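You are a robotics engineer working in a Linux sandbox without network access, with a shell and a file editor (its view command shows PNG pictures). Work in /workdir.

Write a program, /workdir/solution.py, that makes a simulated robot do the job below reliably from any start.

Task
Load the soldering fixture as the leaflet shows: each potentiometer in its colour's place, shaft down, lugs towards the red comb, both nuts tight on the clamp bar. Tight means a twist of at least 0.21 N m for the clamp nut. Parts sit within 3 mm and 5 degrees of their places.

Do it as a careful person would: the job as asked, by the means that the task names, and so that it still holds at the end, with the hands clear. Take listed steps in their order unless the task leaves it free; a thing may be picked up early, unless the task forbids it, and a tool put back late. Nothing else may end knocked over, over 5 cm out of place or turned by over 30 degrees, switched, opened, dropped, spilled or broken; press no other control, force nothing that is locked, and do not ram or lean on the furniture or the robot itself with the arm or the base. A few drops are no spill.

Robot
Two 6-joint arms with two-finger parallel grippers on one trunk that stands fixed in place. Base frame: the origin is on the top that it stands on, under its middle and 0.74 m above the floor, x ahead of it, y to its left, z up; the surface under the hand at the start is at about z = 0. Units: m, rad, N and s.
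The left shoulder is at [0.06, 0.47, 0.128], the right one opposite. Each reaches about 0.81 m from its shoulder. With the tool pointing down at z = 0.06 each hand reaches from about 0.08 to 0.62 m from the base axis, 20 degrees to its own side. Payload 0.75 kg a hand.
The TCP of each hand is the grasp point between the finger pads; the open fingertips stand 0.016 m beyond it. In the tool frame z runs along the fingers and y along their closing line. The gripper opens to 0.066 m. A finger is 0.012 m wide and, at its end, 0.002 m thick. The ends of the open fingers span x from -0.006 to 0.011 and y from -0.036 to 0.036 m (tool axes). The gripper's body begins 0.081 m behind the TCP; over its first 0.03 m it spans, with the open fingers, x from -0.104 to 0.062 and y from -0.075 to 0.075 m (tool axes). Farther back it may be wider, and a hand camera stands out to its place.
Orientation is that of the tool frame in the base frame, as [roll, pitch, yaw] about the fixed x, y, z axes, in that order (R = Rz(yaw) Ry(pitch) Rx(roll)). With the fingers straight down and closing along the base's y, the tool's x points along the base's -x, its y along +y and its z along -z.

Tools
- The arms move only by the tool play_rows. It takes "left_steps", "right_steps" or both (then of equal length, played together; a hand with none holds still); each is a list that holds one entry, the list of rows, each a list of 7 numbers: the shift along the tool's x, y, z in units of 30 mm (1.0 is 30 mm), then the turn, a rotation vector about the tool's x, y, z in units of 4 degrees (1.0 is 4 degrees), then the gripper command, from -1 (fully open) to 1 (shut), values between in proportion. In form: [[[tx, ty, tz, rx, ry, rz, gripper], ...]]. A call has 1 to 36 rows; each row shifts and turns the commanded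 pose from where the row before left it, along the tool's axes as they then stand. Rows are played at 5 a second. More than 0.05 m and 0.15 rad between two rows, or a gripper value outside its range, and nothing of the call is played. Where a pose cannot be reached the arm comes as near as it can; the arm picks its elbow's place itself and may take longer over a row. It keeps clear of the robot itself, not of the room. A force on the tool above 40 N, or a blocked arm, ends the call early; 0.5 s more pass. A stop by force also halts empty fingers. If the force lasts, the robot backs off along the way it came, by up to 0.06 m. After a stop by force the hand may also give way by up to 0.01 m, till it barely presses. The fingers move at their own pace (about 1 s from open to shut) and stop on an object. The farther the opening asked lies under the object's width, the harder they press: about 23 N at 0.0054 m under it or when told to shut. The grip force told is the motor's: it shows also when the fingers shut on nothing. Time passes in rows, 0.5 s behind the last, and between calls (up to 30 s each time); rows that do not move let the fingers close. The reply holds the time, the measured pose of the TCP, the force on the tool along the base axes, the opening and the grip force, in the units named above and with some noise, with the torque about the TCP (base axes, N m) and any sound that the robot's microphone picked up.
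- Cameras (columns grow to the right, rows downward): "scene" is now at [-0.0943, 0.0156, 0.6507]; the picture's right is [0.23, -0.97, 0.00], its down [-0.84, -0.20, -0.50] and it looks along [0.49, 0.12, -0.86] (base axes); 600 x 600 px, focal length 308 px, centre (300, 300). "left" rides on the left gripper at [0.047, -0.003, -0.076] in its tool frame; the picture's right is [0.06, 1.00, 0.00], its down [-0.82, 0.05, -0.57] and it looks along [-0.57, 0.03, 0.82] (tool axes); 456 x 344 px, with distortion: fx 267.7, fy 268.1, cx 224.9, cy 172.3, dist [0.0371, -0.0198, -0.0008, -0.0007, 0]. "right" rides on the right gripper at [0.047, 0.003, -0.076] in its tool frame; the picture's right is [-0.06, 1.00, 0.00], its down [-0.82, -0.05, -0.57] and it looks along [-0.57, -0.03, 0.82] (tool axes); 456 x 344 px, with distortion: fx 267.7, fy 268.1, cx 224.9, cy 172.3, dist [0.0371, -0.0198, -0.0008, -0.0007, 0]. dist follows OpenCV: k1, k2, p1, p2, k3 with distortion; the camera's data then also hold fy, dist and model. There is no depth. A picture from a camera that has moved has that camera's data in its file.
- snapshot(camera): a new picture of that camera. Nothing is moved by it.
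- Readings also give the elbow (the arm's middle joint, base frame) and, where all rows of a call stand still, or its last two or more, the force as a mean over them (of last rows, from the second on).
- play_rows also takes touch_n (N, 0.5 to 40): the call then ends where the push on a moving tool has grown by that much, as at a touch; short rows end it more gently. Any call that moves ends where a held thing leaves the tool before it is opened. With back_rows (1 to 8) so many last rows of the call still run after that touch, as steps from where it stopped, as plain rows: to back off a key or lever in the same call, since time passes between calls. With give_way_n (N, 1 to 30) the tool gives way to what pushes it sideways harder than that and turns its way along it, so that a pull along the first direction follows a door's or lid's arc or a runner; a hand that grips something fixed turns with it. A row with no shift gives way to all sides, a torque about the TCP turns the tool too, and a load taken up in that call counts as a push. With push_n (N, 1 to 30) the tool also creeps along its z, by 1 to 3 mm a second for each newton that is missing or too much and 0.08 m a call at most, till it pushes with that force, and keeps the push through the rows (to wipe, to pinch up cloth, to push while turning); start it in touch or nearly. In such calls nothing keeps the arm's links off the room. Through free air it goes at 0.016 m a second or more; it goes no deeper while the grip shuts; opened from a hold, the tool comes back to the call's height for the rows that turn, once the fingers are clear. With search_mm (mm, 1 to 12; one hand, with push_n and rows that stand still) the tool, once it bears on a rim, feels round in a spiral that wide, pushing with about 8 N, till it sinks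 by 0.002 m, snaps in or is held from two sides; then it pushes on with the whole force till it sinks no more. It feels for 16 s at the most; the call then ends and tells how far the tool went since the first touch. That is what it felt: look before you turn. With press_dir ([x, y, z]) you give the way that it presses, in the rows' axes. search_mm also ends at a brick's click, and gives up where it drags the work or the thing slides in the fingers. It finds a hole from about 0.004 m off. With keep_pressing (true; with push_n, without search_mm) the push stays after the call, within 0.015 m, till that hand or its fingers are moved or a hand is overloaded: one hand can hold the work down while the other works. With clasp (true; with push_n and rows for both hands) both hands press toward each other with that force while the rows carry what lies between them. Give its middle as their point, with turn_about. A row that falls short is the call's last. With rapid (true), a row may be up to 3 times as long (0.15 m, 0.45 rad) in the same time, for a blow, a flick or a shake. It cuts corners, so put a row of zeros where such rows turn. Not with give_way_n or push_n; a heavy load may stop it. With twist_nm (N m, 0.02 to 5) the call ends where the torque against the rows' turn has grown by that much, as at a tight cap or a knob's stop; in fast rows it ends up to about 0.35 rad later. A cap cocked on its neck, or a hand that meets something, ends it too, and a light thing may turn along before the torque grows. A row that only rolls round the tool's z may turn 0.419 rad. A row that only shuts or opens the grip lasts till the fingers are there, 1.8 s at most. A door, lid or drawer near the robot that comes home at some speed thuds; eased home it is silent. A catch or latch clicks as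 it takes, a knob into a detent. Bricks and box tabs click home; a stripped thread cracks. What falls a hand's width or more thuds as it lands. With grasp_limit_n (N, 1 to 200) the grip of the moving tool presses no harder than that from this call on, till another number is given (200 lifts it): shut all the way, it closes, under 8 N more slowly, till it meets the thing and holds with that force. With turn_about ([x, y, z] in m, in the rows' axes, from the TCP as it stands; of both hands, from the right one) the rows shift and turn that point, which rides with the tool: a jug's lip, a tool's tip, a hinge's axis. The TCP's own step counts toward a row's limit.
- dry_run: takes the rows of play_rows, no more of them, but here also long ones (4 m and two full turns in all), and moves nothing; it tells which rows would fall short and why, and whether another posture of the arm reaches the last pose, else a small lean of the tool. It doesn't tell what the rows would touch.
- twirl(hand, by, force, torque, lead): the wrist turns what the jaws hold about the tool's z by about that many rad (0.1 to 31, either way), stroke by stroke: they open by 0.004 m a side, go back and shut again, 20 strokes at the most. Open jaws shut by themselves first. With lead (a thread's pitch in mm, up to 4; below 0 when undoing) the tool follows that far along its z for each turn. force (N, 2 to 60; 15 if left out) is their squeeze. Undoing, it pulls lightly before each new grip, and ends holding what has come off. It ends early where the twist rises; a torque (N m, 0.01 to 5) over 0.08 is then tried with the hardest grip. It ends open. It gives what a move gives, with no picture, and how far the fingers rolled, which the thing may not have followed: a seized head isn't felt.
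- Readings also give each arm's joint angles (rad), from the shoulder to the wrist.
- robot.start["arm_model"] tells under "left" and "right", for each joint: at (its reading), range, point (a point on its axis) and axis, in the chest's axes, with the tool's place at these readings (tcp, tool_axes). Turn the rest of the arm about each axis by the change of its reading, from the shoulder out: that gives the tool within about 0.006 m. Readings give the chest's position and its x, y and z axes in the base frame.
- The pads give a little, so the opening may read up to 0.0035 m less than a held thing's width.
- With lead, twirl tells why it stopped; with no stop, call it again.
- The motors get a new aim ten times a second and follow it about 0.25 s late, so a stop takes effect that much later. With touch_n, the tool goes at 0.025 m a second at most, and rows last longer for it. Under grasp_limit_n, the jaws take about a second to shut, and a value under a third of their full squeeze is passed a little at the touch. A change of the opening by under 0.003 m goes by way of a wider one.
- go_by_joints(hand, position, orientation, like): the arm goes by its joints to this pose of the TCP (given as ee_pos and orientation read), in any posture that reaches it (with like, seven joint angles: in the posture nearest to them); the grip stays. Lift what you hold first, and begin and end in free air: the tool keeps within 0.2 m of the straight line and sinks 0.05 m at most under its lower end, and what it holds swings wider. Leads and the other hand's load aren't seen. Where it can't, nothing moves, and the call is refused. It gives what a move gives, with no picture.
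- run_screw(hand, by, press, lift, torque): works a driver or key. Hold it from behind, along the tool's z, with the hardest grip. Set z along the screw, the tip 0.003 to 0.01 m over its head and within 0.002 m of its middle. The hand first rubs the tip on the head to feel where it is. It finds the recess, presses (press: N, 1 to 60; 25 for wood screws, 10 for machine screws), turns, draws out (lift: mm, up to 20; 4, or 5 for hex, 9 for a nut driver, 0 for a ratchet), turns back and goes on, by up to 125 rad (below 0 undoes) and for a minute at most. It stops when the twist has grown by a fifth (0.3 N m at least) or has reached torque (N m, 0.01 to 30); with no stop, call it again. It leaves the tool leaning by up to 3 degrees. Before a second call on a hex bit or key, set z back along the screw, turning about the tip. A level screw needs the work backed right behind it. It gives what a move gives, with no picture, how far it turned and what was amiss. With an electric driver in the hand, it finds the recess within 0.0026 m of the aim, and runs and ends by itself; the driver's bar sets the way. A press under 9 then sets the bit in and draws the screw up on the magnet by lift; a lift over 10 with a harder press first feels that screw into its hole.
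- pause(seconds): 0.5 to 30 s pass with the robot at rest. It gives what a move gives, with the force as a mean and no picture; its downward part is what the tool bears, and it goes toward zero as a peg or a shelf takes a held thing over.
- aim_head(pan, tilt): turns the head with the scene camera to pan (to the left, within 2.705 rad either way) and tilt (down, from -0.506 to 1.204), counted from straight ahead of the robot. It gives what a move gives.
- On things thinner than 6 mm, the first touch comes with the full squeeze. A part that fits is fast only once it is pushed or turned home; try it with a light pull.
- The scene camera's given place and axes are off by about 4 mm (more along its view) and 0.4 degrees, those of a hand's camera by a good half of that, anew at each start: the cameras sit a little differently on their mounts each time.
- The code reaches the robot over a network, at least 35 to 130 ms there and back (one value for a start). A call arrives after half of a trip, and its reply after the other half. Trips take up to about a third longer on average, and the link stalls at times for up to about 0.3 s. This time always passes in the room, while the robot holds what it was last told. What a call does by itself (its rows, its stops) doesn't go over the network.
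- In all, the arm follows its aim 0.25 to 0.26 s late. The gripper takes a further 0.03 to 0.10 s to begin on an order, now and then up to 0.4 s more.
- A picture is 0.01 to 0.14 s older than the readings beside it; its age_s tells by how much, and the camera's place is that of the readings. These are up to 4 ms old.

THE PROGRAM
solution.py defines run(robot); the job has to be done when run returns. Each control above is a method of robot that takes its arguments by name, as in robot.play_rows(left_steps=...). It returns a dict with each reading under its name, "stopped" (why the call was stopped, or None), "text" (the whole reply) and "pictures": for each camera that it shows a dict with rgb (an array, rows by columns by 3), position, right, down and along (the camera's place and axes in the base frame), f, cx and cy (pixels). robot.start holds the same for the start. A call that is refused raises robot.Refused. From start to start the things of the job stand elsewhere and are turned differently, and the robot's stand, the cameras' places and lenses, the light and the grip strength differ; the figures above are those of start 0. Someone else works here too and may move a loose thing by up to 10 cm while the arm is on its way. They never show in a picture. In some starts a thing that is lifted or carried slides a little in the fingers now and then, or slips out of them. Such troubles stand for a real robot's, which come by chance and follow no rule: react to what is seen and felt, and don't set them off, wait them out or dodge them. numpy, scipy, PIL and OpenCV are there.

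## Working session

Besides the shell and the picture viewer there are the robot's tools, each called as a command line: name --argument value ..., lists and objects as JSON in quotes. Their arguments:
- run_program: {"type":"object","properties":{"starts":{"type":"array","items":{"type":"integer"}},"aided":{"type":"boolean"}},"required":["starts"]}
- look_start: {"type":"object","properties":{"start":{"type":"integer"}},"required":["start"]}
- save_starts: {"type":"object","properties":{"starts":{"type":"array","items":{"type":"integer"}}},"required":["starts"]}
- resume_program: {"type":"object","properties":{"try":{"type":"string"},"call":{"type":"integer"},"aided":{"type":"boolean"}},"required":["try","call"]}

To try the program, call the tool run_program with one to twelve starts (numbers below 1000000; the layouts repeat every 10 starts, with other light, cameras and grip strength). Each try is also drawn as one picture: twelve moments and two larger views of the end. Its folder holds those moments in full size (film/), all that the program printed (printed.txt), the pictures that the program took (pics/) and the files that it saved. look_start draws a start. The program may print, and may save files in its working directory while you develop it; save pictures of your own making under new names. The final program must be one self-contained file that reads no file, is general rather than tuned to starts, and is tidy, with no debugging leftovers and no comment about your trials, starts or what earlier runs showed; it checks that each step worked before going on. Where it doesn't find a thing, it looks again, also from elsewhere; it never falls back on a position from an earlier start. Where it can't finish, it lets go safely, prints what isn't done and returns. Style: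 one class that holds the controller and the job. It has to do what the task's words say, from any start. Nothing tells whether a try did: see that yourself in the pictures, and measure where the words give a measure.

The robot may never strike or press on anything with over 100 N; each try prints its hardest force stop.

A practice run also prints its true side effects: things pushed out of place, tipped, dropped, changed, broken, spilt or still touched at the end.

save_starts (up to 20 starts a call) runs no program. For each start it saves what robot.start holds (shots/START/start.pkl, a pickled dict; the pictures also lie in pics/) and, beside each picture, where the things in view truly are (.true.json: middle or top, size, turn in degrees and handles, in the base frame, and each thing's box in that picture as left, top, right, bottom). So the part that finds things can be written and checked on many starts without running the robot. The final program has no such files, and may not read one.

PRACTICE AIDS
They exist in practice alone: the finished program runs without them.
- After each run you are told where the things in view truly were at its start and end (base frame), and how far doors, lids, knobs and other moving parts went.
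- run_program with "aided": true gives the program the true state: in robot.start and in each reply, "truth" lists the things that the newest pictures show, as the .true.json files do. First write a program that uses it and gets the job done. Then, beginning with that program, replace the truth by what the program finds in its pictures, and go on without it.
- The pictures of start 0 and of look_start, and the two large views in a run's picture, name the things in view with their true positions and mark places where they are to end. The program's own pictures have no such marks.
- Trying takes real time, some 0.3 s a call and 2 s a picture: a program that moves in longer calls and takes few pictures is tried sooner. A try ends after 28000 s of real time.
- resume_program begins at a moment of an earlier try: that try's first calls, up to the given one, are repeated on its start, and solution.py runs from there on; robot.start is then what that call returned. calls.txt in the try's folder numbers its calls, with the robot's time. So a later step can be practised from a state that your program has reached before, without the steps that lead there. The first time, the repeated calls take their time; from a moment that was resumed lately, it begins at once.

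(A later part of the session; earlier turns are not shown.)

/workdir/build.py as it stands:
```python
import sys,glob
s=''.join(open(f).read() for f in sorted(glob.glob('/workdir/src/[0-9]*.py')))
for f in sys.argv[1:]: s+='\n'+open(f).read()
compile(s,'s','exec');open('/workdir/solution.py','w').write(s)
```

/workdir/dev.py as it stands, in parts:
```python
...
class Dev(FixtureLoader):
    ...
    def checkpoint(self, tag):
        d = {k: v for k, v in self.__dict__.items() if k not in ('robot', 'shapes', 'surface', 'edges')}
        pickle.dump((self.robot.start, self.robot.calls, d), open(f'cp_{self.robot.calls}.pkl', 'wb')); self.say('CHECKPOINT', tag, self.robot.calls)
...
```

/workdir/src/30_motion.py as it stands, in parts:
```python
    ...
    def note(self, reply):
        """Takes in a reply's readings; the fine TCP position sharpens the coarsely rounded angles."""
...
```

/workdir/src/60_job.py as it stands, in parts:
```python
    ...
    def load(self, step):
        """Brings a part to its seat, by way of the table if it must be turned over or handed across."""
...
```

resume_program --try "009_start0" --call 43

```text
start 0: the program ran to its end; ended at 331 s after 182 calls; force stops 0; side effects: row pot3 is still touched; picture: runs/011_start0/film.png
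truly, at the start (base frame, m): nest bar middle [0.205, -0.105, 0.013], turned -4.0 degrees; clamp bar middle [0.225, -0.197, 0.007], turned 13.0 degrees; lead comb middle [0.294, -0.278, 0.014], turned -177.0 degrees; green potentiometer middle [0.141, 0.342, 0.016], turned 21.0 degrees; green potentiometer middle [0.395, 0.313, 0.016], turned 61.0 degrees; blue potentiometer middle [0.352, 0.523, 0.016], turned 94.0 degrees; green potentiometer middle [0.389, 0.175, 0.016], turned 38.0 degrees; blue potentiometer middle [0.44, 0.332, 0.016], turned -13.0 degrees; blue potentiometer middle [0.343, 0.28, 0.016], turned 44.0 degrees; green potentiometer middle [0.247, 0.542, 0.016], turned 86.0 degrees; blue potentiometer middle [0.157, 0.233, 0.016], turned -151.0 degrees; clamp nut middle [0.138, 0.082, 0.008], turned 68.0 degrees; clamp nut middle [0.377, 0.122, 0.008], turned 94.0 degrees; thumb nut middle [0.403, -0.468, 0.008], turned 90.0 degrees; thumb nut middle [0.338, -0.468, 0.008], turned 90.0 degrees; spacer middle [0.273, -0.468, 0.017], turned 90.0 degrees
truly, at the end (base frame, m): nest bar middle [0.298, 0.13, 0.025], turned -90.0 degrees; clamp bar middle [0.225, -0.197, 0.007], turned 13.0 degrees; lead comb middle [0.233, 0.129, 0.026], turned 90.0 degrees; green potentiometer middle [0.141, 0.342, 0.016], turned 21.0 degrees; blue potentiometer middle [0.352, 0.523, 0.016], turned 94.0 degrees; green potentiometer middle [0.292, 0.239, 0.054], turned -90.0 degrees; blue potentiometer middle [0.343, 0.28, 0.016], turned 44.0 degrees; green potentiometer middle [0.247, 0.542, 0.016], turned 86.0 degrees; blue potentiometer middle [0.157, 0.233, 0.016], turned -151.0 degrees; clamp nut middle [0.138, 0.082, 0.008], turned 68.0 degrees; clamp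 nut middle [0.377, 0.122, 0.008], turned 94.0 degrees; potentiometer rack middle [0.288, 0.405, 0.012], turned -90.0 degrees; dimmer board middle [0.308, -0.365, 0.029], turned 0.0 degrees; spacer middle [0.273, -0.468, 0.017], turned 90.0 degrees; thumb nut middle [0.338, -0.468, 0.008], turned 90.0 degrees; thumb nut middle [0.403, -0.468, 0.008], turned 90.0 degrees
] F [-0.5, -1.7, 1.4]
[211 314s]   glide l 1  dq [-2.02  2.23 -0.79 -0.76 -0.5   1.71] miss mm [-0.39 -0.77 -0.56] F [0.3, -1.8, 0.8]
[212 315s]   glide l 1  dq [ 0.85  0.26  2.74 -1.1   3.05  2.96] miss mm [-1.05  1.19 -0.79] F [3.0, -3.3, -1.8]
[213 316s]   glide l 1  dq [ 0.01 -0.16  0.38  2.94  2.11 -3.51] miss mm [-0.02  0.75 -0.02] F [2.6, -2.5, -0.9]
[213 316s]  settled -0.92 0.01 -0.04 0.01 0.02 0.13
[214 318s]   glide l 5 touch dq [-1.55 -2.11  0.26 -2.36  0.93 -1.62] miss mm [-0.76 -0.56  0.64] F [0.6, 0.1, 1.4]
[214 318s]  touched green 2 0.63 -0.79 0.64 -0.04 -0.12 0.07 z 28.8 push 1.4
TRY -1.7 0 0 from -2.62 0.03 2.46 0.01 0.02 0.13 to -1.06 -0.82 -4.36 -0.04 -0.12 0.07 [0.6, 0.1, 1.4] [0.05, 0.08, 0.02]
[215 320s]   glide l 5 touch dq [-1.18 -0.77  1.46  6.14  1.56  0.32] miss mm [-0.04  1.02 -0.08] F [0.1, 0.7, -2.7]
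[215 320s]  touched green 2 -1.23 0.07 -0.06 0.13 0.31 -0.25 z 43.1 push -2.7
[216 322s]   glide l 4  dq [ 1.31 -4.21  3.41  3.16 -1.44  1.22] miss mm [0.23 1.18 0.56] F [-0.1, 0.0, 1.0]
[217 322s]   fit 50 ['left'] {'plate': 0.99, 'nest': 0.84, 'comb': 0.78, 'green 2': 0.97} dl -0.28 0.04 -0.26 -0.00 -0.07 -0.00 | in hand -0.03 -0.01 0.03 -0.00 0.02 0.00
[218 323s]   glide l 1  dq [-0.63  0.47  1.23  3.57 -4.75 -1.53] miss mm [ 0.64 -0.08 -0.47] F [-0.1, 0.2, 2.0]
[219 324s]   glide l 1  dq [ 0.47  3.74 -2.14 -3.92  2.46 -0.41] miss mm [-0.34 -0.39 -0.73] F [0.9, 0.7, 0.5]
[220 325s]   glide l 1  dq [-0.99  1.7   0.52 -0.18  1.3  -4.13] miss mm [-0.63  0.12 -0.71] F [0.0, -0.1, 1.7]
[221 326s]   glide l 1  dq [-0.46  7.32  1.48  0.35 -1.79 -4.13] miss mm [-0.46  0.32 -2.87] F [2.3, -2.3, -1.2]
[221 326s]  settled -0.57 -0.71 -2.59 -0.44 0.14 0.19
[222 328s]   glide l 4 touch dq [-0.45 -3.43 -1.   -0.81  3.75  3.89] miss mm [-0.34 -0.06  1.42] F [0.8, -0.4, 0.8]
[222 328s]  touched green 2 0.10 -0.32 1.42 -0.00 -0.05 -0.22 z 29.6 push 0.8
TRY 0 0 0 from -0.57 -0.70 -0.09 -0.44 0.14 0.19 to 0.10 -0.34 -3.58 -0.00 -0.05 -0.22 [0.8, -0.4, 0.8] [0.04, 0.1, 0.03]
[223 330s]   glide l 5 touch dq [-0.32 -6.05  3.2   3.12  2.33  2.47] miss mm [-0.59  1.22  1.24] F [0.1, -1.1, -3.2]
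[223 330s]  touched green 2 -1.28 -0.48 1.24 0.13 0.09 -0.24 z 44.4 push -3.2
[224 331s]   glide l 4  dq [ 1.09 -8.2   4.63  1.14  0.86  2.63] miss mm [-0.56  1.37  1.58] F [-0.3, -0.4, 1.5]
[225 331s]   fit 51 ['left'] {'plate': 0.99, 'nest': 0.84, 'comb': 0.79, 'green 2': 0.95} dl -0.15 0.02 -0.09 -0.00 -0.03 0.05 | in hand 0.02 -0.01 0.07 -0.00 -0.06 0.01
```

```bash
cd /workdir; cut -c1-230 runs/011_start0/printed.txt | head -120; grep TRY runs/011_start0/printed.txt
```

```text
[43 0s] plan nest 98.62 16.65 0.00 0.00 0.00 100.00 left grasp -2.60 0.00 22.00 -180.00 0.00 0.00 seat 0.1
[43 0s]   route right 0.018 3 [ 330. -420.  280.] [ 0.19 -0.27  1.68 -0.01  1.72  0.16] 0.3
[44 82s]   glide r 21  dq [ 5.46 10.3  -9.14  0.45  6.11 -1.03] miss mm [ 1.41  1.89 -0.13] F [2.9, 1.7, 1.3]
[44 82s]   route left 0.018 3 [99.08 14.09 50.  ] [-1.47  0.45  1.54  0.03  1.19 -0.07] 0.4
[45 88s]   glide l 19  dq [ 0.87 -2.52  6.57 -1.35 -5.96  0.52] miss mm [ 0.09  0.75 -0.64] F [0.0, -1.4, 0.8]
[47 88s]   fit 22 ['left', 'scene'] {'plate': 1.0, 'nest': 0.99, 'clamp': 0.99, 'comb': 0.95, 'nut 9': 1.0} dl -1.75 -1.60 -0.26 0.14 -0.35 0.12
[48 90s]   glide l 5  dq [ 2.03 -3.65  4.89 -1.82 -5.83  4.69] miss mm [0.59 0.19 0.38] F [-0.2, 0.0, 2.1]
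[49 91s]   glide l 1  dq [ 0.18  6.93 -0.09 -0.    2.59 -5.2 ] miss mm [-0.04  1.23 -3.14] F [-0.3, 1.5, 1.2]
[50 92s]   glide l 1  dq [-0.36 -0.26  0.5  -1.63 -0.16 -2.51] miss mm [-0.46  0.06 -0.01] F [0.3, 3.7, 0.8]
[50 92s]  settled 0.09 -0.39 0.03 0.31 0.45 -0.18
[51 93s]   grip left 0 0.0277 22.8
[52 95s]   glide l 5  dq [ -0.31   2.79 -12.42  -0.17  -0.45  -3.57] miss mm [ 0.23 -3.84  2.13] F [-0.1, -0.6, -7.7]
[52 95s]   route left 0.018 3 [296.48 132.95 106.73] [-0.95  0.25  1.66  0.03  1.27 -2.51] 0.5
[54 107s]   glide l 47  dq [-5.11  0.31 -8.32  1.89  0.99 -5.52] miss mm [-0.11 -2.87  2.25] F [0.8, -0.8, -3.9]
[54 107s]   route right 0.018 2 [277.01 -53.56 142.68] [ 1.1   0.1   1.82 -0.05  0.68  0.05] 0.0
[55 111s]   glide r 12  dq [-10.84  -7.03   7.09   3.33   2.23 -17.67] miss mm [ 3.02 -4.37  0.37] F [0.6, 0.9, 1.7]
[58 111s]   fit 23 ['left', 'right', 'scene'] {'plate': 1.0, 'rack': 0.99, 'nest': 0.95, 'nut 9': 0.98, 'comb': 0.98, 'clamp': 0.99, 'nut 10': 1.0} dl -0.58 -0.57 0.93 0.02 0.08 -0.06 dr 0.36 -0.58 0.58 0.03 -0.02 -0.01 | in hand 
[59 113s]   glide l 5  dq [ 0.22 -3.32 -9.   -2.33  4.88 -0.32] miss mm [ 0.81 -1.71  3.93] F [0.0, -0.8, -2.4]
[62 113s]   fit 24 ['left', 'right', 'scene'] {'plate': 0.97, 'rack': 0.99, 'nest': 0.96, 'nut 9': 0.98, 'comb': 0.96, 'clamp': 0.99, 'nut 10': 1.0} dl -0.01 -0.18 0.25 -0.06 0.09 0.01 dr -0.13 0.05 0.09 -0.04 0.00 0.02 | in hand 
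[63 114s]   glide l 1  dq [ 1.2  -4.62 -0.37  1.96  0.41  0.36] miss mm [0.8  0.36 2.03] F [0.2, -0.7, -2.1]
[64 115s]   glide l 1  dq [ 0.33 -3.76  5.18  0.05 -7.04 -0.46] miss mm [0.09 0.14 0.12] F [0.2, -0.5, -2.7]
[64 115s]  settled -0.09 0.17 0.10 -0.06 -0.33 0.05
[65 118s]   glide l 6 touch dq [ 2.71 -2.94 -8.06 -0.14  7.8   3.42] miss mm [ 1.52 -0.23  3.47] F [-1.0, 2.1, 13.8]
[65 118s]  touched nest 0.29 1.56 3.47 0.10 -0.15 -0.04 z 66.5 push 13.8
[66 119s]   glide l 5 touch dq [ 2.35  9.99 -2.92  0.12  0.52  4.05] miss mm [ 1.11  0.18 -3.33] F [0.0, -1.2, -6.7]
[66 119s]  touched nest -0.32 1.01 -3.35 -0.25 0.35 -0.10 z 76.7 push -6.7
[67 120s]   glide l 1  dq [ 0.23  2.4  -0.04  3.46 -2.9  -1.3 ] miss mm [ 0.91  0.02 -0.98] F [2.6, -3.7, -4.6]
[70 120s]   fit 25 ['left', 'right', 'scene'] {'plate': 0.97, 'rack': 0.99, 'nest': 0.95, 'nut 9': 0.92, 'comb': 0.97, 'clamp': 0.99, 'nut 10': 1.0} dl 0.17 -0.26 -0.36 0.04 -0.01 0.05 dr 0.01 -0.00 -0.10 0.04 -0.11 -0.01 | in han
[71 122s]   glide l 1  dq [-0.77 -0.71 -0.69 -4.6  -2.6   4.51] miss mm [-0.5  -1.31  0.5 ] F [2.2, -3.6, -4.9]
[72 123s]   glide l 1  dq [ 0.42 -0.28  4.4   2.79 -2.96  3.42] miss mm [ 0.12  1.02 -1.12] F [3.3, -4.2, -4.6]
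[73 123s]   glide l 1  dq [ 1.02  2.56 -0.28  0.76  3.04  2.26] miss mm [ 0.1   0.82 -0.99] F [0.8, -2.7, -6.5]
[74 124s]   glide l 1  dq [-0.4   1.69 -0.27  2.2   2.94  0.41] miss mm [-0.14  0.6  -0.64] F [1.0, -2.1, -5.0]
[74 124s]  settled -0.75 -0.19 -0.99 0.26 0.13 -0.12
[75 126s]   glide l 5 touch dq [ 0.58 -4.    1.67 -1.27 -2.78  3.55] miss mm [ 0.13 -0.16  1.21] F [-0.1, -1.3, -3.3]
[75 126s]  touched nest 0.26 0.17 1.22 0.12 -0.28 -0.14 z 64.2 push -3.3
[76 130s]   glide l 14 touch dq [-1.67 -6.92 -0.89  1.91  0.97 -1.7 ] miss mm [ 0.15 -0.85  3.11] F [-0.3, 2.2, 8.5]
[76 130s]  touched nest 0.95 0.27 3.12 0.30 -0.26 -0.06 z 11.9 push 8.5
[76 130s] release nest 0.95 0.27 1.92 0.30 -0.26 -0.06
[77 132s]   grip left 0.039 0.0389 0.1
[78 134s]   glide l 5  dq [-1.31 -6.28 12.39  1.68  2.02  0.08] miss mm [-2.64  3.21 -0.75] F [0.4, 0.0, -2.4]
[79 134s]   fit 26 ['left'] {'plate': 0.99, 'rack': 0.98, 'nest': 0.9, 'nut 9': 0.84} dl -0.09 -0.38 0.63 -0.06 0.00 0.12
[79 134s] CHECKPOINT the nest bar 79
[79 134s] plan comb 292.10 -279.07 -0.03 -0.08 0.01 2.56 right grasp 2.60 0.00 22.00 0.00 180.00 0.00 spot 122.00 -34.00 0.00 0.00 0.00 110.00 0.9
[79 134s]   route left 0.018 2 [330. 420. 280.] [-0.18 -0.24  1.65  0.04  1.77 -0.18] 0.1
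[80 140s]   glide l 20  dq [4.77 4.27 1.43 1.22 2.88 1.98] miss mm [ 0.12  1.59 -1.63] F [-0.1, 0.0, -2.2]
[80 140s]   route right 0.018 3 [ 294.7  -278.93   49.97] [ 0.69  0.01  2.19 -0.01  0.93  0.61] 0.4
[81 144s]   glide r 16  dq [-3.19 -9.94  1.99 -0.69  1.04  4.02] miss mm [ 0.52 -0.96  2.53] F [0.2, 0.3, 1.7]
[83 144s]   fit 27 ['right', 'scene'] {'comb': 0.9, 'clamp': 0.99, 'plate': 0.96, 'rack': 1.0, 'nest': 0.73, 'nut 9': 1.0, 'nut 10': 1.0} dr -0.25 -0.55 -0.24 -0.01 -0.11 0.12
[84 147s]   glide r 5  dq [ 5.75 -7.32  3.68 -2.24 -0.97  3.81] miss mm [-1.3   0.76  1.39] F [1.0, -0.4, 1.4]
[85 148s]   glide r 1  dq [-2.54  2.45  3.01 -0.95  1.55 -3.59] miss mm [-0.79 -1.84 -1.4 ] F [-1.1, -0.2, 1.0]
[86 149s]   glide r 1  dq [-1.17  3.35  0.4   0.9  -1.14 -1.74] miss mm [-0.08 -0.36 -1.1 ] F [3.3, 3.4, -1.8]
[87 149s]   glide r 1  dq [-0.44  3.09  0.04  0.27 -0.27  1.16] miss mm [-0.16 -0.26 -0.95] F [2.1, 1.7, -2.1]
[88 150s]   glide r 1  dq [ 1.91  2.69 -0.26 -0.05  0.32  1.57] miss mm [-0.55  0.29 -0.76] F [1.4, 0.5, -2.2]
[88 150s]  settled 0.45 0.27 0.82 -0.05 -0.34 -0.02
[89 151s]   grip right 0 0.0135 22.9
[90 153s]   glide r 5  dq [ 0.49  4.72 -0.1   0.69  2.51 -0.1 ] miss mm [-0.81 -0.34 -1.41] F [-0.2, 0.0, -4.6]
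[90 153s]   route right 0.018 3 [121.27 -32.    51.48] [ 1.43  0.4   1.62 -0.    1.11 -0.53] 0.6
[91 159s]   glide r 24  dq [ 1.73 -3.27  1.82  1.3   0.6   6.23] miss mm [-1.06 -0.33  0.95] F [-1.1, -3.6, 0.0]
[93 159s]   fit 28 ['right', 'scene'] {'plate': 0.95, 'comb': 0.96, 'rack': 0.99, 'nest': 0.73, 'clamp': 0.98, 'nut 9': 1.0, 'nut 10': 0.62} dr 0.21 -0.42 0.03 0.01 -0.09 0.06 | in hand 0.14 0.11 0.22 0.22 0.10 -0.04
[94 161s]   glide r 5  dq [ 0.79 -2.98  3.71 -0.47 -2.86  0.04] miss mm [-0.32 -0.38  0.35] F [-0.7, 1.3, 1.7]
[94 161s]  settled -0.21 0.40 1.35 -0.08 -0.10 0.06
[95 163s]   glide r 4 touch dq [-1.91 -3.77  3.86 -0.53 -3.27 -2.7 ] miss mm [ 0.89 -0.43  0.67] F [0.2, 2.4, 1.8]
[95 163s]  touched comb -0.65 -0.73 0.67 -0.11 -0.15 0.06 z -0.5 push 1.8
[95 163s] release comb 0.00 0.00 -0.53 -0.11 -0.15 0.06
[96 164s]   grip right 0.025 0.0254 0.1
[97 166s]   glide r 5  dq [-1.91  2.2   1.25  0.22  2.05 -1.48] miss mm [ 0.66 -1.11 -1.31] F [-0.4, -0.8, -3.0]
[97 166s] plan comb 122.91 -34.36 0.00 0.00 0.00 110.00 left grasp -2.60 0.00 22.00 -180.00 0.00 0.00 seat 0.2
[97 166s]   route right 0.018 3 [ 330. -420.  280.] [ 0.19 -0.26  1.68 -0.01  1.72  0.15] 0.4
[98 171s]   glide r 20  dq [  1.32  12.9  -12.64  -5.55   3.61   1.09] miss mm [ 3.26 -0.13  0.17] F [4.4, 1.6, 1.5]
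[98 171s]   route left 0.018 3 [123.8  -36.81  50.  ] [-1.44  0.63  1.24  0.03  1.32 -0.21] 0.3
[99 177s]   glide l 20  dq [-0.87  6.29 -4.49 -4.74 -0.39  2.79] miss mm [-1.21 -1.05 -1.93] F [-0.3, -1.9, 1.4]
[101 177s]   fit 29 ['left', 'scene'] {'plate': 1.0, 'comb': 0.9, 'clamp': 0.99, 'nut 10': 1.0} dl 1.31 -0.35 -0.34 0.02 -0.25 0.06
[102 180s]   glide l 5  dq [-0.1  -6.49 10.78  3.76 -4.56 -2.11] miss mm [0.41 1.77 0.3 ] F [0.5, -1.2, 1.2]
[103 181s]   glide l 1  dq [ 0.49  2.92  0.09 -1.18 -3.73  0.8 ] miss mm [ 0.09 -0.4  -1.52] F [0.7, -1.3, 0.9]
[104 182s]   glide l 1  dq [ 0.53  0.32  5.29 -0.56 -7.48 -0.57] miss mm [ 0.15  0.18 -1.65] F [-1.3, 3.1, 0.4]
[105 182s]   glide l 1  dq [-0.27  0.68  4.34 -1.21 -2.81 -1.38] miss mm [-0.47  0.78 -1.56] F [-0.8, 4.0, -0.4]
[106 183s]   glide l 1  dq [ 0.25 -0.03 -9.01 -4.07 11.76  0.79] miss mm [-0.59 -0.48  2.56] F [-0.5, 5.9, -0.2]
[106 183s]  settled -0.19 -0.74 -2.58 0.29 0.12 -0.05
[107 184s]   grip left 0 0.0135 23.5
[108 186s]   glide l 5  dq [ 0.08 -2.04  3.46  5.75 -2.29  0.82] miss mm [1.09 0.53 0.04] F [0.2, -0.3, -4.2]
[108 186s]   route left 0.018 3 [230.48 133.06  64.67] [-1.09  0.2   1.88  0.03  1.1  -2.66] 0.5
[109 194s]   glide l 29  dq [ 2.02 -3.09  0.56 -6.71  0.06  8.18] miss mm [-0.36 -0.19  1.04] F [2.8, -5.1, -1.4]
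[109 194s]   route right 0.018 2 [211.04 -53.63  98.75] [ 1.28  0.09  2.   -0.22  0.54  0.35] 0.0
[110 198s]   glide r 13  dq [ -1.51 -16.82  10.76   3.15  -2.42  -5.12] miss mm [-0.53 -2.6   3.75] F [0.3, 1.2, 1.5]
[113 198s]   fit 30 ['left', 'right', 'scene'] {'plate': 0.99, 'rack': 0.98, 'nest': 0.92, 'comb': 0.88, 'nut 10': 0.92, 'nut 9': 0.77, 'clamp': 1.0} dl 0.99 -0.54 0.71 -0.02 0.11 -0.07 dr 0.46 0.12 0.01 -0.19 -0.07 0.07 | in hand
[114 200s]   glide l 4  dq [ 0.41 -1.96  1.74  2.61 -4.1  -5.05] miss mm [ 0.7  -0.02  0.3 ] F [0.5, -0.6, 0.5]
[117 200s]   fit 31 ['left', 'right', 'scene'] {'plate': 0.99, 'rack': 0.97, 'nest': 0.92, 'comb': 0.92, 'nut 10': 0.84, 'nut 9': 0.77, 'clamp': 1.0} dl 0.08 0.16 0.21 -0.10 -0.04 0.04 dr -0.19 -0.14 -0.05 0.03 -0.04 0.04 | in han
[118 201s]   glide l 1  dq [-4.1   0.58  1.61  2.34 -2.07 -4.97] miss mm [-1.11 -0.36 -0.64] F [-0.5, 0.8, -0.8]
[119 202s]   glide l 1  dq [-0.29  1.14  0.05  0.22 -0.22  1.58] miss mm [-0.09  0.02 -0.45] F [0.3, 0.5, -0.6]
[119 202s]  settled 0.06 -0.13 -0.43 0.32 0.33 -0.11
[120 204s]   glide l 6 touch dq [-0.25  4.61 -5.58 -1.12  2.74  3.74] miss mm [ 0.26 -1.09 -0.34] F [-0.3, -0.9, 1.6]
[120 204s]  touched comb 1.07 0.20 -0.34 -0.10 0.06 -0.19 z 18.7 push 1.6
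[121 206s]   glide l 4 touch dq [ 0.32 -0.46 -7.61 -1.19  8.31  3.61] miss mm [ 0.48 -1.08  2.07] F [-0.9, 0.8, 15.2]
[121 206s]  touched comb 1.09 0.44 2.07 -0.06 -0.02 -0.15 z 10.9 push 15.2
[121 206s] release comb 1.09 0.44 0.87 -0.06 -0.02 -0.15
[122 207s]   grip left 0.025 0.0254 0.2
[123 209s]   glide l 5  dq [ 3.03  1.27 -5.78 -2.1   4.6   8.13] miss mm [ 1.16 -0.51  1.03] F [-1.0, -0.4, -2.5]
[124 209s]   fit 32 ['left'] {'plate': 1.0, 'rack': 1.0, 'nest': 1.0, 'comb': 0.86, 'nut 10': 0.8} dl -0.12 -0.21 -0.06 0.02 0.02 -0.08
[124 209s] CHECKPOINT the comb 124
[124 209s]   route right 0.018 2 [ 330. -420.  280.] [ 0.19 -0.26  1.68 -0.01  1.72  0.15] 0.0
[125 213s]   glide r 13  dq [ 2.43 10.23 -5.99  1.07 -1.76 -0.84] miss mm [ 2.61  1.39 -1.06] F [1.0, -0.5, -3.4]
[125 213s]   route left 0.018 3 [378.11 179.82  86.81] [-0.73  0.34  1.59  0.04  1.25 -2.3 ] 0.4
[126 216s]   glide l 10  dq [-1.05  2.29  0.78  0.76 -3.55  1.3 ] miss mm [ 0.07 -0.49 -1.22] F [-2.8, 2.5, -0.3]
[127 216s]   fit 33 ['left'] {'plate': 0.93, 'rack': 0.99, 'nest': 0.87} dl -1.34 -0.11 1.40 0.06 -0.03 0.04
[127 216s]   fit 34 ['left'] {'green 2': 0.99} dl -0.00 0.00 0.01 -0.00 -0.00 0.00
[127 216s]   fit 35 ['left'] {'green 2': 1.0} dl -0.00 0.00 0.12 -0.02 -0.01 0.01
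[127 216s]   fit 36 ['left'] {'blue 7': 0.98} dl -0.00 0.00 0.00 -0.00 -0.00 0.00
[127 216s] plan green 2 382.91 179.05 0.03 0.05 0.01 37.67 left grasp 2.60 0.00 42.00 0.00 180.00 0.00 seat 0.4
[127 216s]   route left 0.018 2 [384.99 180.61  70.03] [-0.72  0.37  1.59  0.04  1.22 -1.38] 0.0
[128 220s]   glide l 10  dq [-1.4   1.53 -4.33 -3.08 -2.25 -0.5 ] miss mm [ 0.52 -2.03  0.53] F [-2.1, 1.6, 1.0]
[129 220s]   fit 37 ['left'] {'plate': 0.95, 'green 2': 1.0, 'blue 7': 0.91, 'nut 9': 0.5} dl -0.77 0.17 1.34 0.14 -0.04 -0.07
[130 222s]   glide l 5  dq [-2.58 -0.99  0.26  0.49 -0.04 -5.23] miss mm [-0.69 -0.79  0.37] F [1.4, -0.7, 2.6]
[131 223s]   glide l 1  dq [ 0.29 -1.11  2.49 -2.73 -3.37  2.5 ] miss mm [-0.29 -0.23 -0.18] F [0.7, -0.6, 2.3]
[131 223s]  settled 0.44 -0.04 0.17 0.03 -0.16 0.05
[132 225s]   grip left 0 0.0155 22.8
[133 227s]   glide l 5  dq [-2.49 -1.86  4.27 -0.98  4.22 -1.67] miss mm [-2.41  0.41 -0.35] F [0.3, 0.7, -2.3]
[133 227s]   route left 0.018 3 [296.42 234.97  87.24] [-0.77  0.03  2.01  0.04  1.13  0.8 ] 0.5
[134 233s]   glide l 24  dq [ 3.45 -1.1  -5.43  3.94  8.45  1.86] miss mm [1.42 1.24 1.82] F [0.0, -0.3, 0.8]
[135 233s]   fit 38 ['left'] {'plate': 1.0, 'nest': 0.94, 'comb': 0.99, 'green 2': 0.95, 'blue 7': 1.0} dl 1.34 -0.02 0.21 -0.16 0.07 -0.04 | in hand 0.35 0.00 0.52 -0.04 -1.21 0.08
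[136 235s]   glide l 5  dq [-2.44  1.43  2.55  2.51 -5.77 -3.03] miss mm [-0.13 -0.44 -1.15] F [-0.5, 0.0, 0.8]
TRY 0 0 0 from 0.33 -0.06 2.31 -0.02 -0.10 -0.02 to 0.37 -0.16 -4.89 -0.04 -0.08 -0.04 [-0.1, -1.0, 2.4] [0.09, 0.06, -0.02]
TRY 0 0 0 from 0.13 0.12 1.42 -0.47 -0.29 0.04 to -0.73 -0.27 -5.79 -0.01 0.00 0.17 [1.3, -0.9, 1.8] [0.03, 0.07, -0.03]
TRY 0 0 0 from -0.27 -0.03 1.61 -0.54 0.41 0.15 to -0.39 0.11 -6.22 0.08 0.14 0.02 [0.2, 0.2, 2.4] [0.05, 0.12, 0.06]
TRY 0 1 0 from 0.67 0.68 1.53 0.24 -0.16 0.39 to -0.30 0.21 -5.91 -0.04 0.04 0.26 [0.7, -1.0, 1.6] [0.04, 0.08, 0.07]
TRY 0 -1 0 from -0.23 -0.66 2.83 -0.21 -0.34 0.33 to -0.52 -1.31 -5.36 0.06 -0.01 -0.17 [0.3, -0.3, 1.9] [0.06, 0.07, 0.03]
TRY 1 0 0 from 0.85 -0.25 1.85 0.02 -0.21 -0.20 to 0.32 -0.86 -4.58 -0.11 0.08 -0.04 [0.4, 1.3, 2.5] [0.1, 0.1, 0.02]
TRY -1 0 0 from -1.13 0.12 2.70 0.18 0.44 -0.08 to -0.54 0.04 -6.17 0.11 0.20 -0.10 [0.0, -0.4, 0.9] [0.07, 0.08, 0.02]
TRY 0 1.7 0 from 0.45 1.48 1.33 0.30 0.20 -0.05 to 0.47 1.39 -5.91 0.19 -0.16 -0.12 [-1.5, -0.5, 2.9] [0.06, 0.13, -0.02]
TRY 0 -1.7 0 from -0.69 -1.34 1.44 0.23 0.21 -0.07 to 0.60 -1.17 -5.37 0.22 0.06 -0.01 [-0.1, 1.2, 2.5] [0.1, 0.08, 0.0]
TRY 1.7 0 0 from 2.93 0.45 4.29 0.16 -0.84 0.15 to 2.41 0.06 2.06 0.64 -0.40 -0.28 [-1.4, 2.7, 14.4] [0.12, 0.13, 0.04]
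TRY -1.7 0 0 from -2.62 0.03 2.46 0.01 0.02 0.13 to -1.06 -0.82 -4.36 -0.04 -0.12 0.07 [0.6, 0.1, 1.4] [0.05, 0.08, 0.02]
TRY 0 0 0 from -0.57 -0.70 -0.09 -0.44 0.14 0.19 to 0.10 -0.34 -3.58 -0.00 -0.05 -0.22 [0.8, -0.4, 0.8] [0.04, 0.1, 0.03]
```

View /workdir/runs/011_start0/film.png

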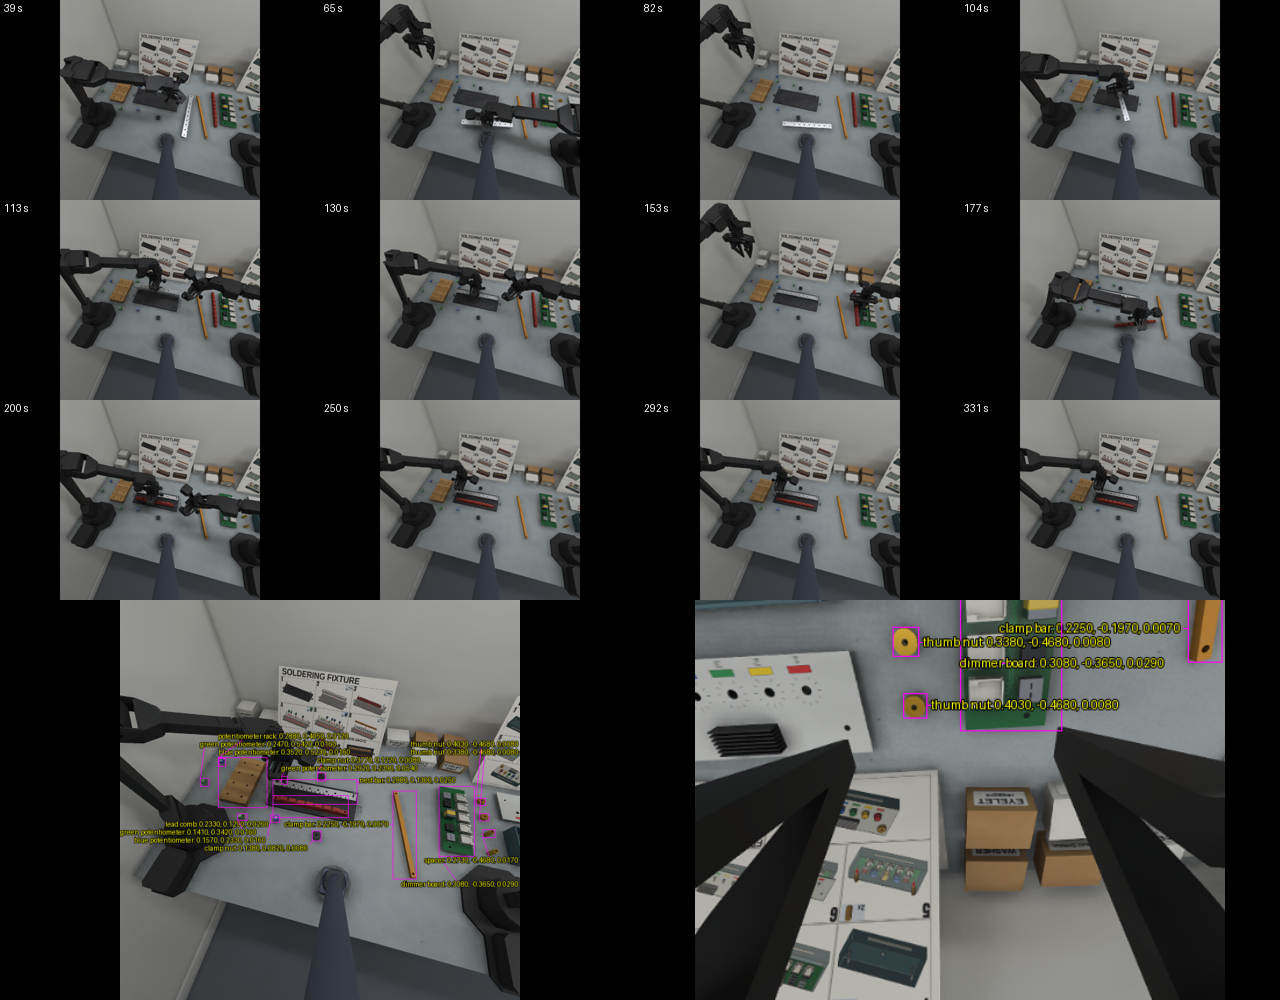

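```bash
cd /workdir; cat > e2.py <<'E'
RESUME='/workdir/runs/011_start0/cp_124.pkl'
def experiment(L):
    L.note(L.robot._r.start)
    for step in L.todo[2:11]:
        L.load(step);L.checkpoint(step.label)
E
python build.py dev.py e2.py
```

```text
(no output)
```

resume_program --try "011_start0" --call 124

```text
start 0: the program ran to its end; ended at 318 s after 68 calls; force stops 0; side effects: row pot0 is still touched; picture: runs/012_start0/film.png
truly, at the start (base frame, m): nest bar middle [0.205, -0.105, 0.013], turned -4.0 degrees; clamp bar middle [0.225, -0.197, 0.007], turned 13.0 degrees; lead comb middle [0.294, -0.278, 0.014], turned -177.0 degrees; green potentiometer middle [0.141, 0.342, 0.016], turned 21.0 degrees; green potentiometer middle [0.395, 0.313, 0.016], turned 61.0 degrees; blue potentiometer middle [0.352, 0.523, 0.016], turned 94.0 degrees; green potentiometer middle [0.389, 0.175, 0.016], turned 38.0 degrees; blue potentiometer middle [0.44, 0.332, 0.016], turned -13.0 degrees; blue potentiometer middle [0.343, 0.28, 0.016], turned 44.0 degrees; green potentiometer middle [0.247, 0.542, 0.016], turned 86.0 degrees; blue potentiometer middle [0.157, 0.233, 0.016], turned -151.0 degrees; clamp nut middle [0.138, 0.082, 0.008], turned 68.0 degrees; clamp nut middle [0.377, 0.122, 0.008], turned 94.0 degrees; thumb nut middle [0.403, -0.468, 0.008], turned 90.0 degrees; thumb nut middle [0.338, -0.468, 0.008], turned 90.0 degrees; spacer middle [0.273, -0.468, 0.017], turned 90.0 degrees
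truly, at the end (base frame, m): nest bar middle [0.299, 0.129, 0.025], turned -90.0 degrees; clamp bar middle [0.225, -0.197, 0.007], turned 13.0 degrees; lead comb middle [0.233, 0.129, 0.026], turned 90.0 degrees; green potentiometer middle [0.293, 0.144, 0.03], turned -90.0 degrees; green potentiometer middle [0.292, 0.207, 0.03], turned -90.0 degrees; blue potentiometer middle [0.352, 0.523, 0.016], turned 94.0 degrees; green potentiometer middle [0.293, 0.237, 0.03], turned -90.0 degrees; green potentiometer middle [0.247, 0.542, 0.016], turned 86.0 degrees; blue potentiometer middle [0.157, 0.233, 0.016], turned -151.0 degrees; clamp nut middle [0.138, 0.082, 0.008], turned 68.0 degrees; potentiometer rack middle [0.288, 0.405, 0.012], turned -90.0 degrees; dimmer board middle [0.308, -0.365, 0.029], turned 0.0 degrees; spacer middle [0.273, -0.468, 0.017], turned 90.0 degrees; thumb nut middle [0.338, -0.468, 0.008], turned 90.0 degrees; fixture leaflet middle [0.582, 0.13, 0.133], turned -90.0 degrees; thumb nut middle [0.403, -0.468, 0.008], turned 90.0 degrees
 0.16 0.11
[179 298s]   glide l 5  dq [-3.92 -5.63 -1.23 -1.4   1.64 -1.86] miss mm [-0.41 -1.02  1.18] F [-0.1, -0.1, 1.5]
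[180 299s]   glide l 1  dq [ 3.04  2.46  1.87 -3.04 -2.63 -0.6 ] miss mm [-0.33  0.38 -0.88] F [0.5, -0.8, 1.4]
[181 300s]   glide l 1  dq [ 0.54  1.87  1.27  0.78 -1.24 -5.45] miss mm [-0.02  0.48 -0.57] F [1.2, -2.0, -0.8]
[182 301s]   glide l 1  dq [-0.28  3.37  0.52  0.33 -0.2   1.15] miss mm [-0.22  0.39 -0.62] F [1.0, -1.3, -1.0]
[183 302s]   glide l 1  dq [ 0.59 -6.14  0.55 -1.45  2.98 -3.32] miss mm [-0.28  0.16  1.07] F [1.0, -2.2, -0.1]
[183 302s]  settled 0.69 -0.20 -0.92 0.39 -0.29 -0.27
[184 303s]   grip left 0 0.0155 22.8
[185 304s]   glide l 5  dq [-1.38  1.27  2.73 -2.13  6.11  3.37] miss mm [-1.66  1.59 -0.3 ] F [-0.7, 0.6, -3.8]
[185 304s]   route left 0.018 3 [289.58 144.28  88.58] [-1.09  0.14  1.91  0.41  1.    1.85] 0.7
[186 312s]   glide l 26  dq [-0.51 -1.45  3.11  1.08 -3.01 -5.04] miss mm [-0.29  0.19 -0.24] F [0.4, -0.4, 0.4]
[187 312s]   fit 51 ['left'] {'plate': 0.91, 'nest': 0.88, 'comb': 0.93, 'green 1': 0.99, 'green 2': 1.0, 'green 4': 1.0, 'nut 9': 1.0} dl 1.27 -0.22 -0.26 0.08 -0.03 0.10 | in hand -0.09 -0.10 0.92 -0.20 -0.04 -0.12
[188 314s]   glide l 5  dq [ 1.   -1.46  2.64  1.44 -2.2  -1.92] miss mm [ 0.27  0.6  -0.08] F [0.5, -0.9, 1.5]
[189 314s]   fit 52 ['left'] {'plate': 1.0, 'nest': 0.87, 'comb': 0.89, 'green 1': 1.0, 'green 2': 1.0, 'green 4': 1.0} dl -0.21 -0.13 0.10 -0.07 0.01 0.05 | in hand -0.00 -0.03 0.33 -0.14 -0.01 -0.03
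[190 314s]   glide l 1  dq [-0.74 -0.55  1.16  1.   -0.37 -0.53] miss mm [-0.25  0.11 -0.06] F [-0.5, 0.0, 1.5]
[190 314s]  settled -0.13 -0.24 -0.04 -0.11 -0.06 -0.08
[191 316s]   glide l 5 touch dq [ 1.4  -6.78  5.41 -1.86 -2.31  4.26] miss mm [-0.38  1.12  1.08] F [1.2, 0.0, 1.4]
[191 316s]  touched green 4 -1.00 -0.38 1.08 -0.01 -0.15 -0.14 z 29.5 push 1.4
[192 318s]   glide l 6 touch dq [ -1.97 -11.44  -2.79   5.61   9.21   5.29] miss mm [ 0.59 -0.09  5.51] F [-2.6, 2.8, 11.1]
[192 318s]  touched green 4 0.15 0.96 5.57 0.50 -0.02 -0.39 z 17.8 push 11.1
Traceback (most recent call last):
  File "solution.py", line 1588, in run
    try: experiment(L)
         ~~~~~~~~~~^^^
  File "solution.py", line 1596, in experiment
    L.load(step);L.checkpoint(step.label)
    ~~~~~~^^^^^^
  File "solution.py", line 1509, in load
    raise RuntimeError(f"{step.label} does not go down to its seat")
RuntimeError: the green potentiometer for place 4 does not go down to its seat
```

```bash
cd /workdir; grep -v "glide\|route\|grip" runs/012_start0/printed.txt | cut -c1-220 | head -150
```

```text
[127 216s]   fit 33 ['left'] {'plate': 0.95, 'rack': 0.99, 'nest': 0.87} dl -1.41 0.21 1.43 0.05 -0.01 -0.01
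[127 216s]   fit 34 ['left'] {'green 2': 0.95} dl 0.00 -0.00 -0.01 0.00 0.00 -0.00
[127 216s]   fit 35 ['left'] {'green 2': 0.98} dl -0.00 -0.00 0.07 -0.01 -0.01 0.01
[127 216s]   fit 36 ['left'] {'blue 7': 0.98} dl -0.00 0.00 0.01 -0.00 -0.00 0.00
[127 216s] plan green 2 382.92 179.08 0.02 0.07 -0.01 38.00 left grasp 2.60 0.00 42.00 0.00 180.00 0.00 seat 0.5
[129 220s]   fit 37 ['left'] {'plate': 0.95, 'green 2': 1.0, 'blue 7': 0.91, 'nut 9': 0.44} dl -1.00 0.03 1.18 0.11 -0.06 -0.04
[134 226s]  settled 0.45 0.08 -0.55 -0.46 0.33 0.20
[138 235s]   fit 38 ['left'] {'plate': 0.99, 'nest': 0.94, 'comb': 0.96, 'green 2': 1.0} dl 1.46 0.16 0.19 -0.13 0.07 -0.04 | in hand 0.06 -0.11 0.73 -0.13 -1.20 0.10
[140 237s]   fit 39 ['left'] {'plate': 0.99, 'nest': 0.91, 'comb': 0.94, 'green 2': 1.0} dl 0.05 -0.27 0.55 0.01 0.03 -0.02 | in hand -0.05 -0.02 0.01 -0.04 -0.00 0.04
[144 241s]  settled 0.79 1.15 -1.28 0.55 -0.11 -0.04
[145 243s]  touched green 2 0.21 -0.03 -0.17 0.37 -0.10 -0.08 z 28.1 push 1.1
[146 245s]  touched green 2 -0.24 -0.43 2.94 0.37 -0.26 -0.12 z 15.0 push 12.5
[146 245s] release green 2 -0.24 -0.44 1.74 0.37 -0.26 -0.12
[149 248s]   fit 40 ['left'] {'plate': 1.0, 'nest': 0.91, 'comb': 0.9, 'green 2': 0.98} dl -0.10 0.27 -0.45 -0.07 0.00 0.02
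[149 248s] CHECKPOINT the green potentiometer for place 1 149
[151 251s]   fit 41 ['left'] {'plate': 0.95, 'nest': 0.86, 'comb': 1.0, 'nut 9': 0.96} dl -0.15 -1.52 0.72 -0.09 0.09 -0.15
[151 251s]   fit 42 ['left'] {'green 1': 0.95} dl -0.00 0.00 -0.03 -0.00 0.01 0.00
[151 251s] plan green 1 385.16 309.27 -1.48 -5.68 7.93 60.22 left grasp 2.60 0.00 42.00 0.00 180.00 0.00 seat 0.6
[153 258s]   fit 43 ['left'] {'rack': 1.0, 'green 1': 0.81, 'blue 7': 1.0} dl 0.93 -0.60 0.64 0.04 0.06 0.03
[159 264s]  settled 0.32 0.78 0.94 0.10 0.86 0.01
[163 275s]   fit 44 ['left'] {'plate': 1.0, 'nest': 0.94, 'comb': 0.71, 'green 1': 0.81, 'green 2': 0.99} dl 1.17 0.33 0.07 -0.11 -0.02 -0.09 | in hand 1.32 0.08 0.66 0.06 -3.96 0.13
[165 276s]   fit 45 ['left'] {'plate': 0.99, 'nest': 0.94, 'comb': 0.76, 'green 1': 0.94, 'green 2': 0.99} dl 0.53 0.22 0.45 0.07 -0.07 -0.04 | in hand 1.28 -0.07 1.28 -0.03 -3.70 0.10
[169 280s]  settled -0.18 -0.81 -0.71 0.07 0.55 -0.11
[170 282s]  touched green 1 -0.17 -0.40 0.44 0.13 0.22 -0.06 z 28.8 push 2.1
[171 284s]  touched green 1 -0.60 -0.11 2.05 0.08 0.32 0.06 z 14.2 push 10.4
[171 284s] release green 1 -0.60 -0.12 0.85 0.08 0.32 0.06
[174 288s]   fit 46 ['left'] {'plate': 1.0, 'nest': 0.9, 'comb': 0.85, 'green 1': 0.95, 'green 2': 1.0} dl 0.36 -0.19 0.14 -0.06 0.06 0.05
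[174 288s] CHECKPOINT the green potentiometer for place 2 174
[176 292s]   fit 47 ['left'] {'plate': 1.0, 'rack': 0.99, 'comb': 1.0} dl -3.06 0.32 1.36 0.10 0.09 -0.01
[176 292s]   fit 48 ['left'] {'green 4': 1.0} dl 0.02 -0.03 -0.12 0.01 0.01 0.00
[176 292s]   fit 49 ['left'] {'green 4': 0.89} dl 0.05 0.01 -0.12 0.03 0.00 0.02
[176 292s] plan green 4 137.56 344.88 -0.00 0.02 -0.06 20.69 left grasp -0.00 -7.23 40.27 -116.40 -116.40 -20.53 seat 0.5
[178 296s]   fit 50 ['left'] {'plate': 1.0, 'rack': 1.0, 'comb': 1.0, 'green 4': 1.0} dl -1.16 -0.37 0.65 0.06 0.16 0.11
[183 302s]  settled 0.69 -0.20 -0.92 0.39 -0.29 -0.27
[187 312s]   fit 51 ['left'] {'plate': 0.91, 'nest': 0.88, 'comb': 0.93, 'green 1': 0.99, 'green 2': 1.0, 'green 4': 1.0, 'nut 9': 1.0} dl 1.27 -0.22 -0.26 0.08 -0.03 0.10 | in hand -0.09 -0.10 0.92 -0.20 -0.04 -0.12
[189 314s]   fit 52 ['left'] {'plate': 1.0, 'nest': 0.87, 'comb': 0.89, 'green 1': 1.0, 'green 2': 1.0, 'green 4': 1.0} dl -0.21 -0.13 0.10 -0.07 0.01 0.05 | in hand -0.00 -0.03 0.33 -0.14 -0.01 -0.03
[190 314s]  settled -0.13 -0.24 -0.04 -0.11 -0.06 -0.08
[191 316s]  touched green 4 -1.00 -0.38 1.08 -0.01 -0.15 -0.14 z 29.5 push 1.4
[192 318s]  touched green 4 0.15 0.96 5.57 0.50 -0.02 -0.39 z 17.8 push 11.1
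Traceback (most recent call last):
  File "solution.py", line 1588, in run
    try: experiment(L)
         ~~~~~~~~~~^^^
  File "solution.py", line 1596, in experiment
    L.load(step);L.checkpoint(step.label)
    ~~~~~~^^^^^^
  File "solution.py", line 1509, in load
    raise RuntimeError(f"{step.label} does not go down to its seat")
RuntimeError: the green potentiometer for place 4 does not go down to its seat
```

```bash
cd /workdir; python - <<'E'
import json
d=json.load(open('shots/0/pics/000_scene.true.json')) if __import__('os').path.exists('shots/0/pics/000_scene.true.json') else None
print(type(d))
import glob;print(glob.glob('shots/0/*')+glob.glob('shots/0/pics/*'))
for t in (d if isinstance(d,list) else d.get('things',d)): print(t)
E
ls runs/012_start0/film runs/012_start0/pics | head -60
```

```text
<class 'dict'>
['shots/0/start.pkl', 'shots/0/pics', 'shots/0/pics/000_scene.png', 'shots/0/pics/000_left.json', 'shots/0/pics/000_left.png', 'shots/0/pics/000_scene.json', 'shots/0/pics/000_scene.true.json', 'shots/0/pics/000_right.true.json', 'shots/0/pics/000_right.png', 'shots/0/pics/000_left.true.json', 'shots/0/pics/000_right.json']
{'name': 'nest bar', 'centre': [0.205, -0.105, 0.013], 'size': [0.306, 0.028, 0.025], 'yaw': -4.0, 'tilt': 0, 'foot_top_z': [0.0, 0.025], 'box': [362, 285, 401, 415]}
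{'name': 'clamp bar', 'centre': [0.225, -0.197, 0.007], 'size': [0.306, 0.014, 0.014], 'yaw': 13.0, 'tilt': 0, 'foot_top_z': [0.0, 0.014], 'box': [409, 286, 444, 418]}
{'name': 'lead comb', 'centre': [0.294, -0.278, 0.014], 'size': [0.266, 0.014, 0.028], 'yaw': -177.0, 'tilt': 0, 'foot_top_z': [0.0, 0.028], 'box': [453, 276, 473, 383]}
{'name': 'green potentiometer', 'centre': [0.141, 0.342, 0.016], 'size': [0.016, 0.028, 0.032], 'yaw': 21.0, 'tilt': 0, 'foot_top_z': [0.0, 0.032], 'box': [176, 320, 190, 330]}
{'name': 'green potentiometer', 'centre': [0.395, 0.313, 0.016], 'size': [0.016, 0.028, 0.032], 'yaw': 61.0, 'tilt': 0, 'foot_top_z': [0.0, 0.032], 'box': [227, 239, 239, 251]}
{'name': 'blue potentiometer', 'centre': [0.352, 0.523, 0.016], 'size': [0.016, 0.028, 0.032], 'yaw': 94.0, 'tilt': 0, 'foot_top_z': [0.0, 0.032], 'box': [148, 237, 158, 249]}
{'name': 'green potentiometer', 'centre': [0.389, 0.175, 0.016], 'size': [0.016, 0.028, 0.032], 'yaw': 38.0, 'tilt': 0, 'foot_top_z': [0.0, 0.032], 'box': [277, 250, 289, 261]}
{'name': 'blue potentiometer', 'centre': [0.44, 0.332, 0.016], 'size': [0.016, 0.028, 0.032], 'yaw': -13.0, 'tilt': 0, 'foot_top_z': [0.0, 0.032], 'box': [226, 224, 237, 235]}
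{'name': 'blue potentiometer', 'centre': [0.343, 0.28, 0.016], 'size': [0.016, 0.028, 0.032], 'yaw': 44.0, 'tilt': 0, 'foot_top_z': [0.0, 0.032], 'box': [233, 257, 244, 266]}
{'name': 'green potentiometer', 'centre': [0.247, 0.542, 0.016], 'size': [0.016, 0.028, 0.032], 'yaw': 86.0, 'tilt': 0, 'foot_top_z': [0.0, 0.032], 'box': [120, 267, 133, 279]}
{'name': 'blue potentiometer', 'centre': [0.157, 0.233, 0.016], 'size': [0.016, 0.028, 0.032], 'yaw': -151.0, 'tilt': 0, 'foot_top_z': [0.0, 0.032], 'box': [225, 322, 239, 333]}
{'name': 'clamp nut', 'centre': [0.138, 0.082, 0.008], 'size': [0.03, 0.03, 0.015], 'yaw': 68.0, 'tilt': 0, 'foot_top_z': [0.0, 0.015], 'box': [288, 346, 301, 361]}
{'name': 'clamp nut', 'centre': [0.377, 0.122, 0.008], 'size': [0.03, 0.03, 0.015], 'yaw': 94.0, 'tilt': 0, 'foot_top_z': [0.0, 0.015], 'box': [296, 259, 308, 271]}
{'name': 'thumb nut', 'centre': [0.403, -0.468, 0.008], 'size': [0.025, 0.025, 0.015], 'yaw': 90.0, 'tilt': 0, 'foot_top_z': [0.0, 0.015], 'box': [534, 297, 548, 308]}
{'name': 'thumb nut', 'centre': [0.338, -0.468, 0.008], 'size': [0.025, 0.025, 0.015], 'yaw': 90.0, 'tilt': 0, 'foot_top_z': [0.0, 0.015], 'box': [539, 320, 553, 331]}
{'name': 'spacer', 'centre': [0.273, -0.468, 0.017], 'size': [0.014, 0.014, 0.034], 'yaw': 90.0, 'tilt': 0, 'foot_top_z': [0.0, 0.034], 'box': [544, 344, 562, 356]}
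runs/012_start0/film:
00_74s.png
01_88s.png
02_104s.png
03_118s.png
04_132s.png
05_148s.png
06_181s.png
07_204s.png
08_227s.png
09_258s.png
10_292s.png
11_318s.png

runs/012_start0/pics:
153_left.json
153_left.png
157_left.json
157_left.png
159_left.json
159_left.png
169_left.json
169_left.png
171_left.json
171_left.png
181_left.json
181_left.png
183_left.json
183_left.png
186_left.json
186_left.png
197_left.json
197_left.png
199_left.json
199_left.png
208_left.json
208_left.png
211_left.json
211_left.png
213_left.json
213_left.png
223_left.json
223_left.png
225_left.json
225_left.png
```

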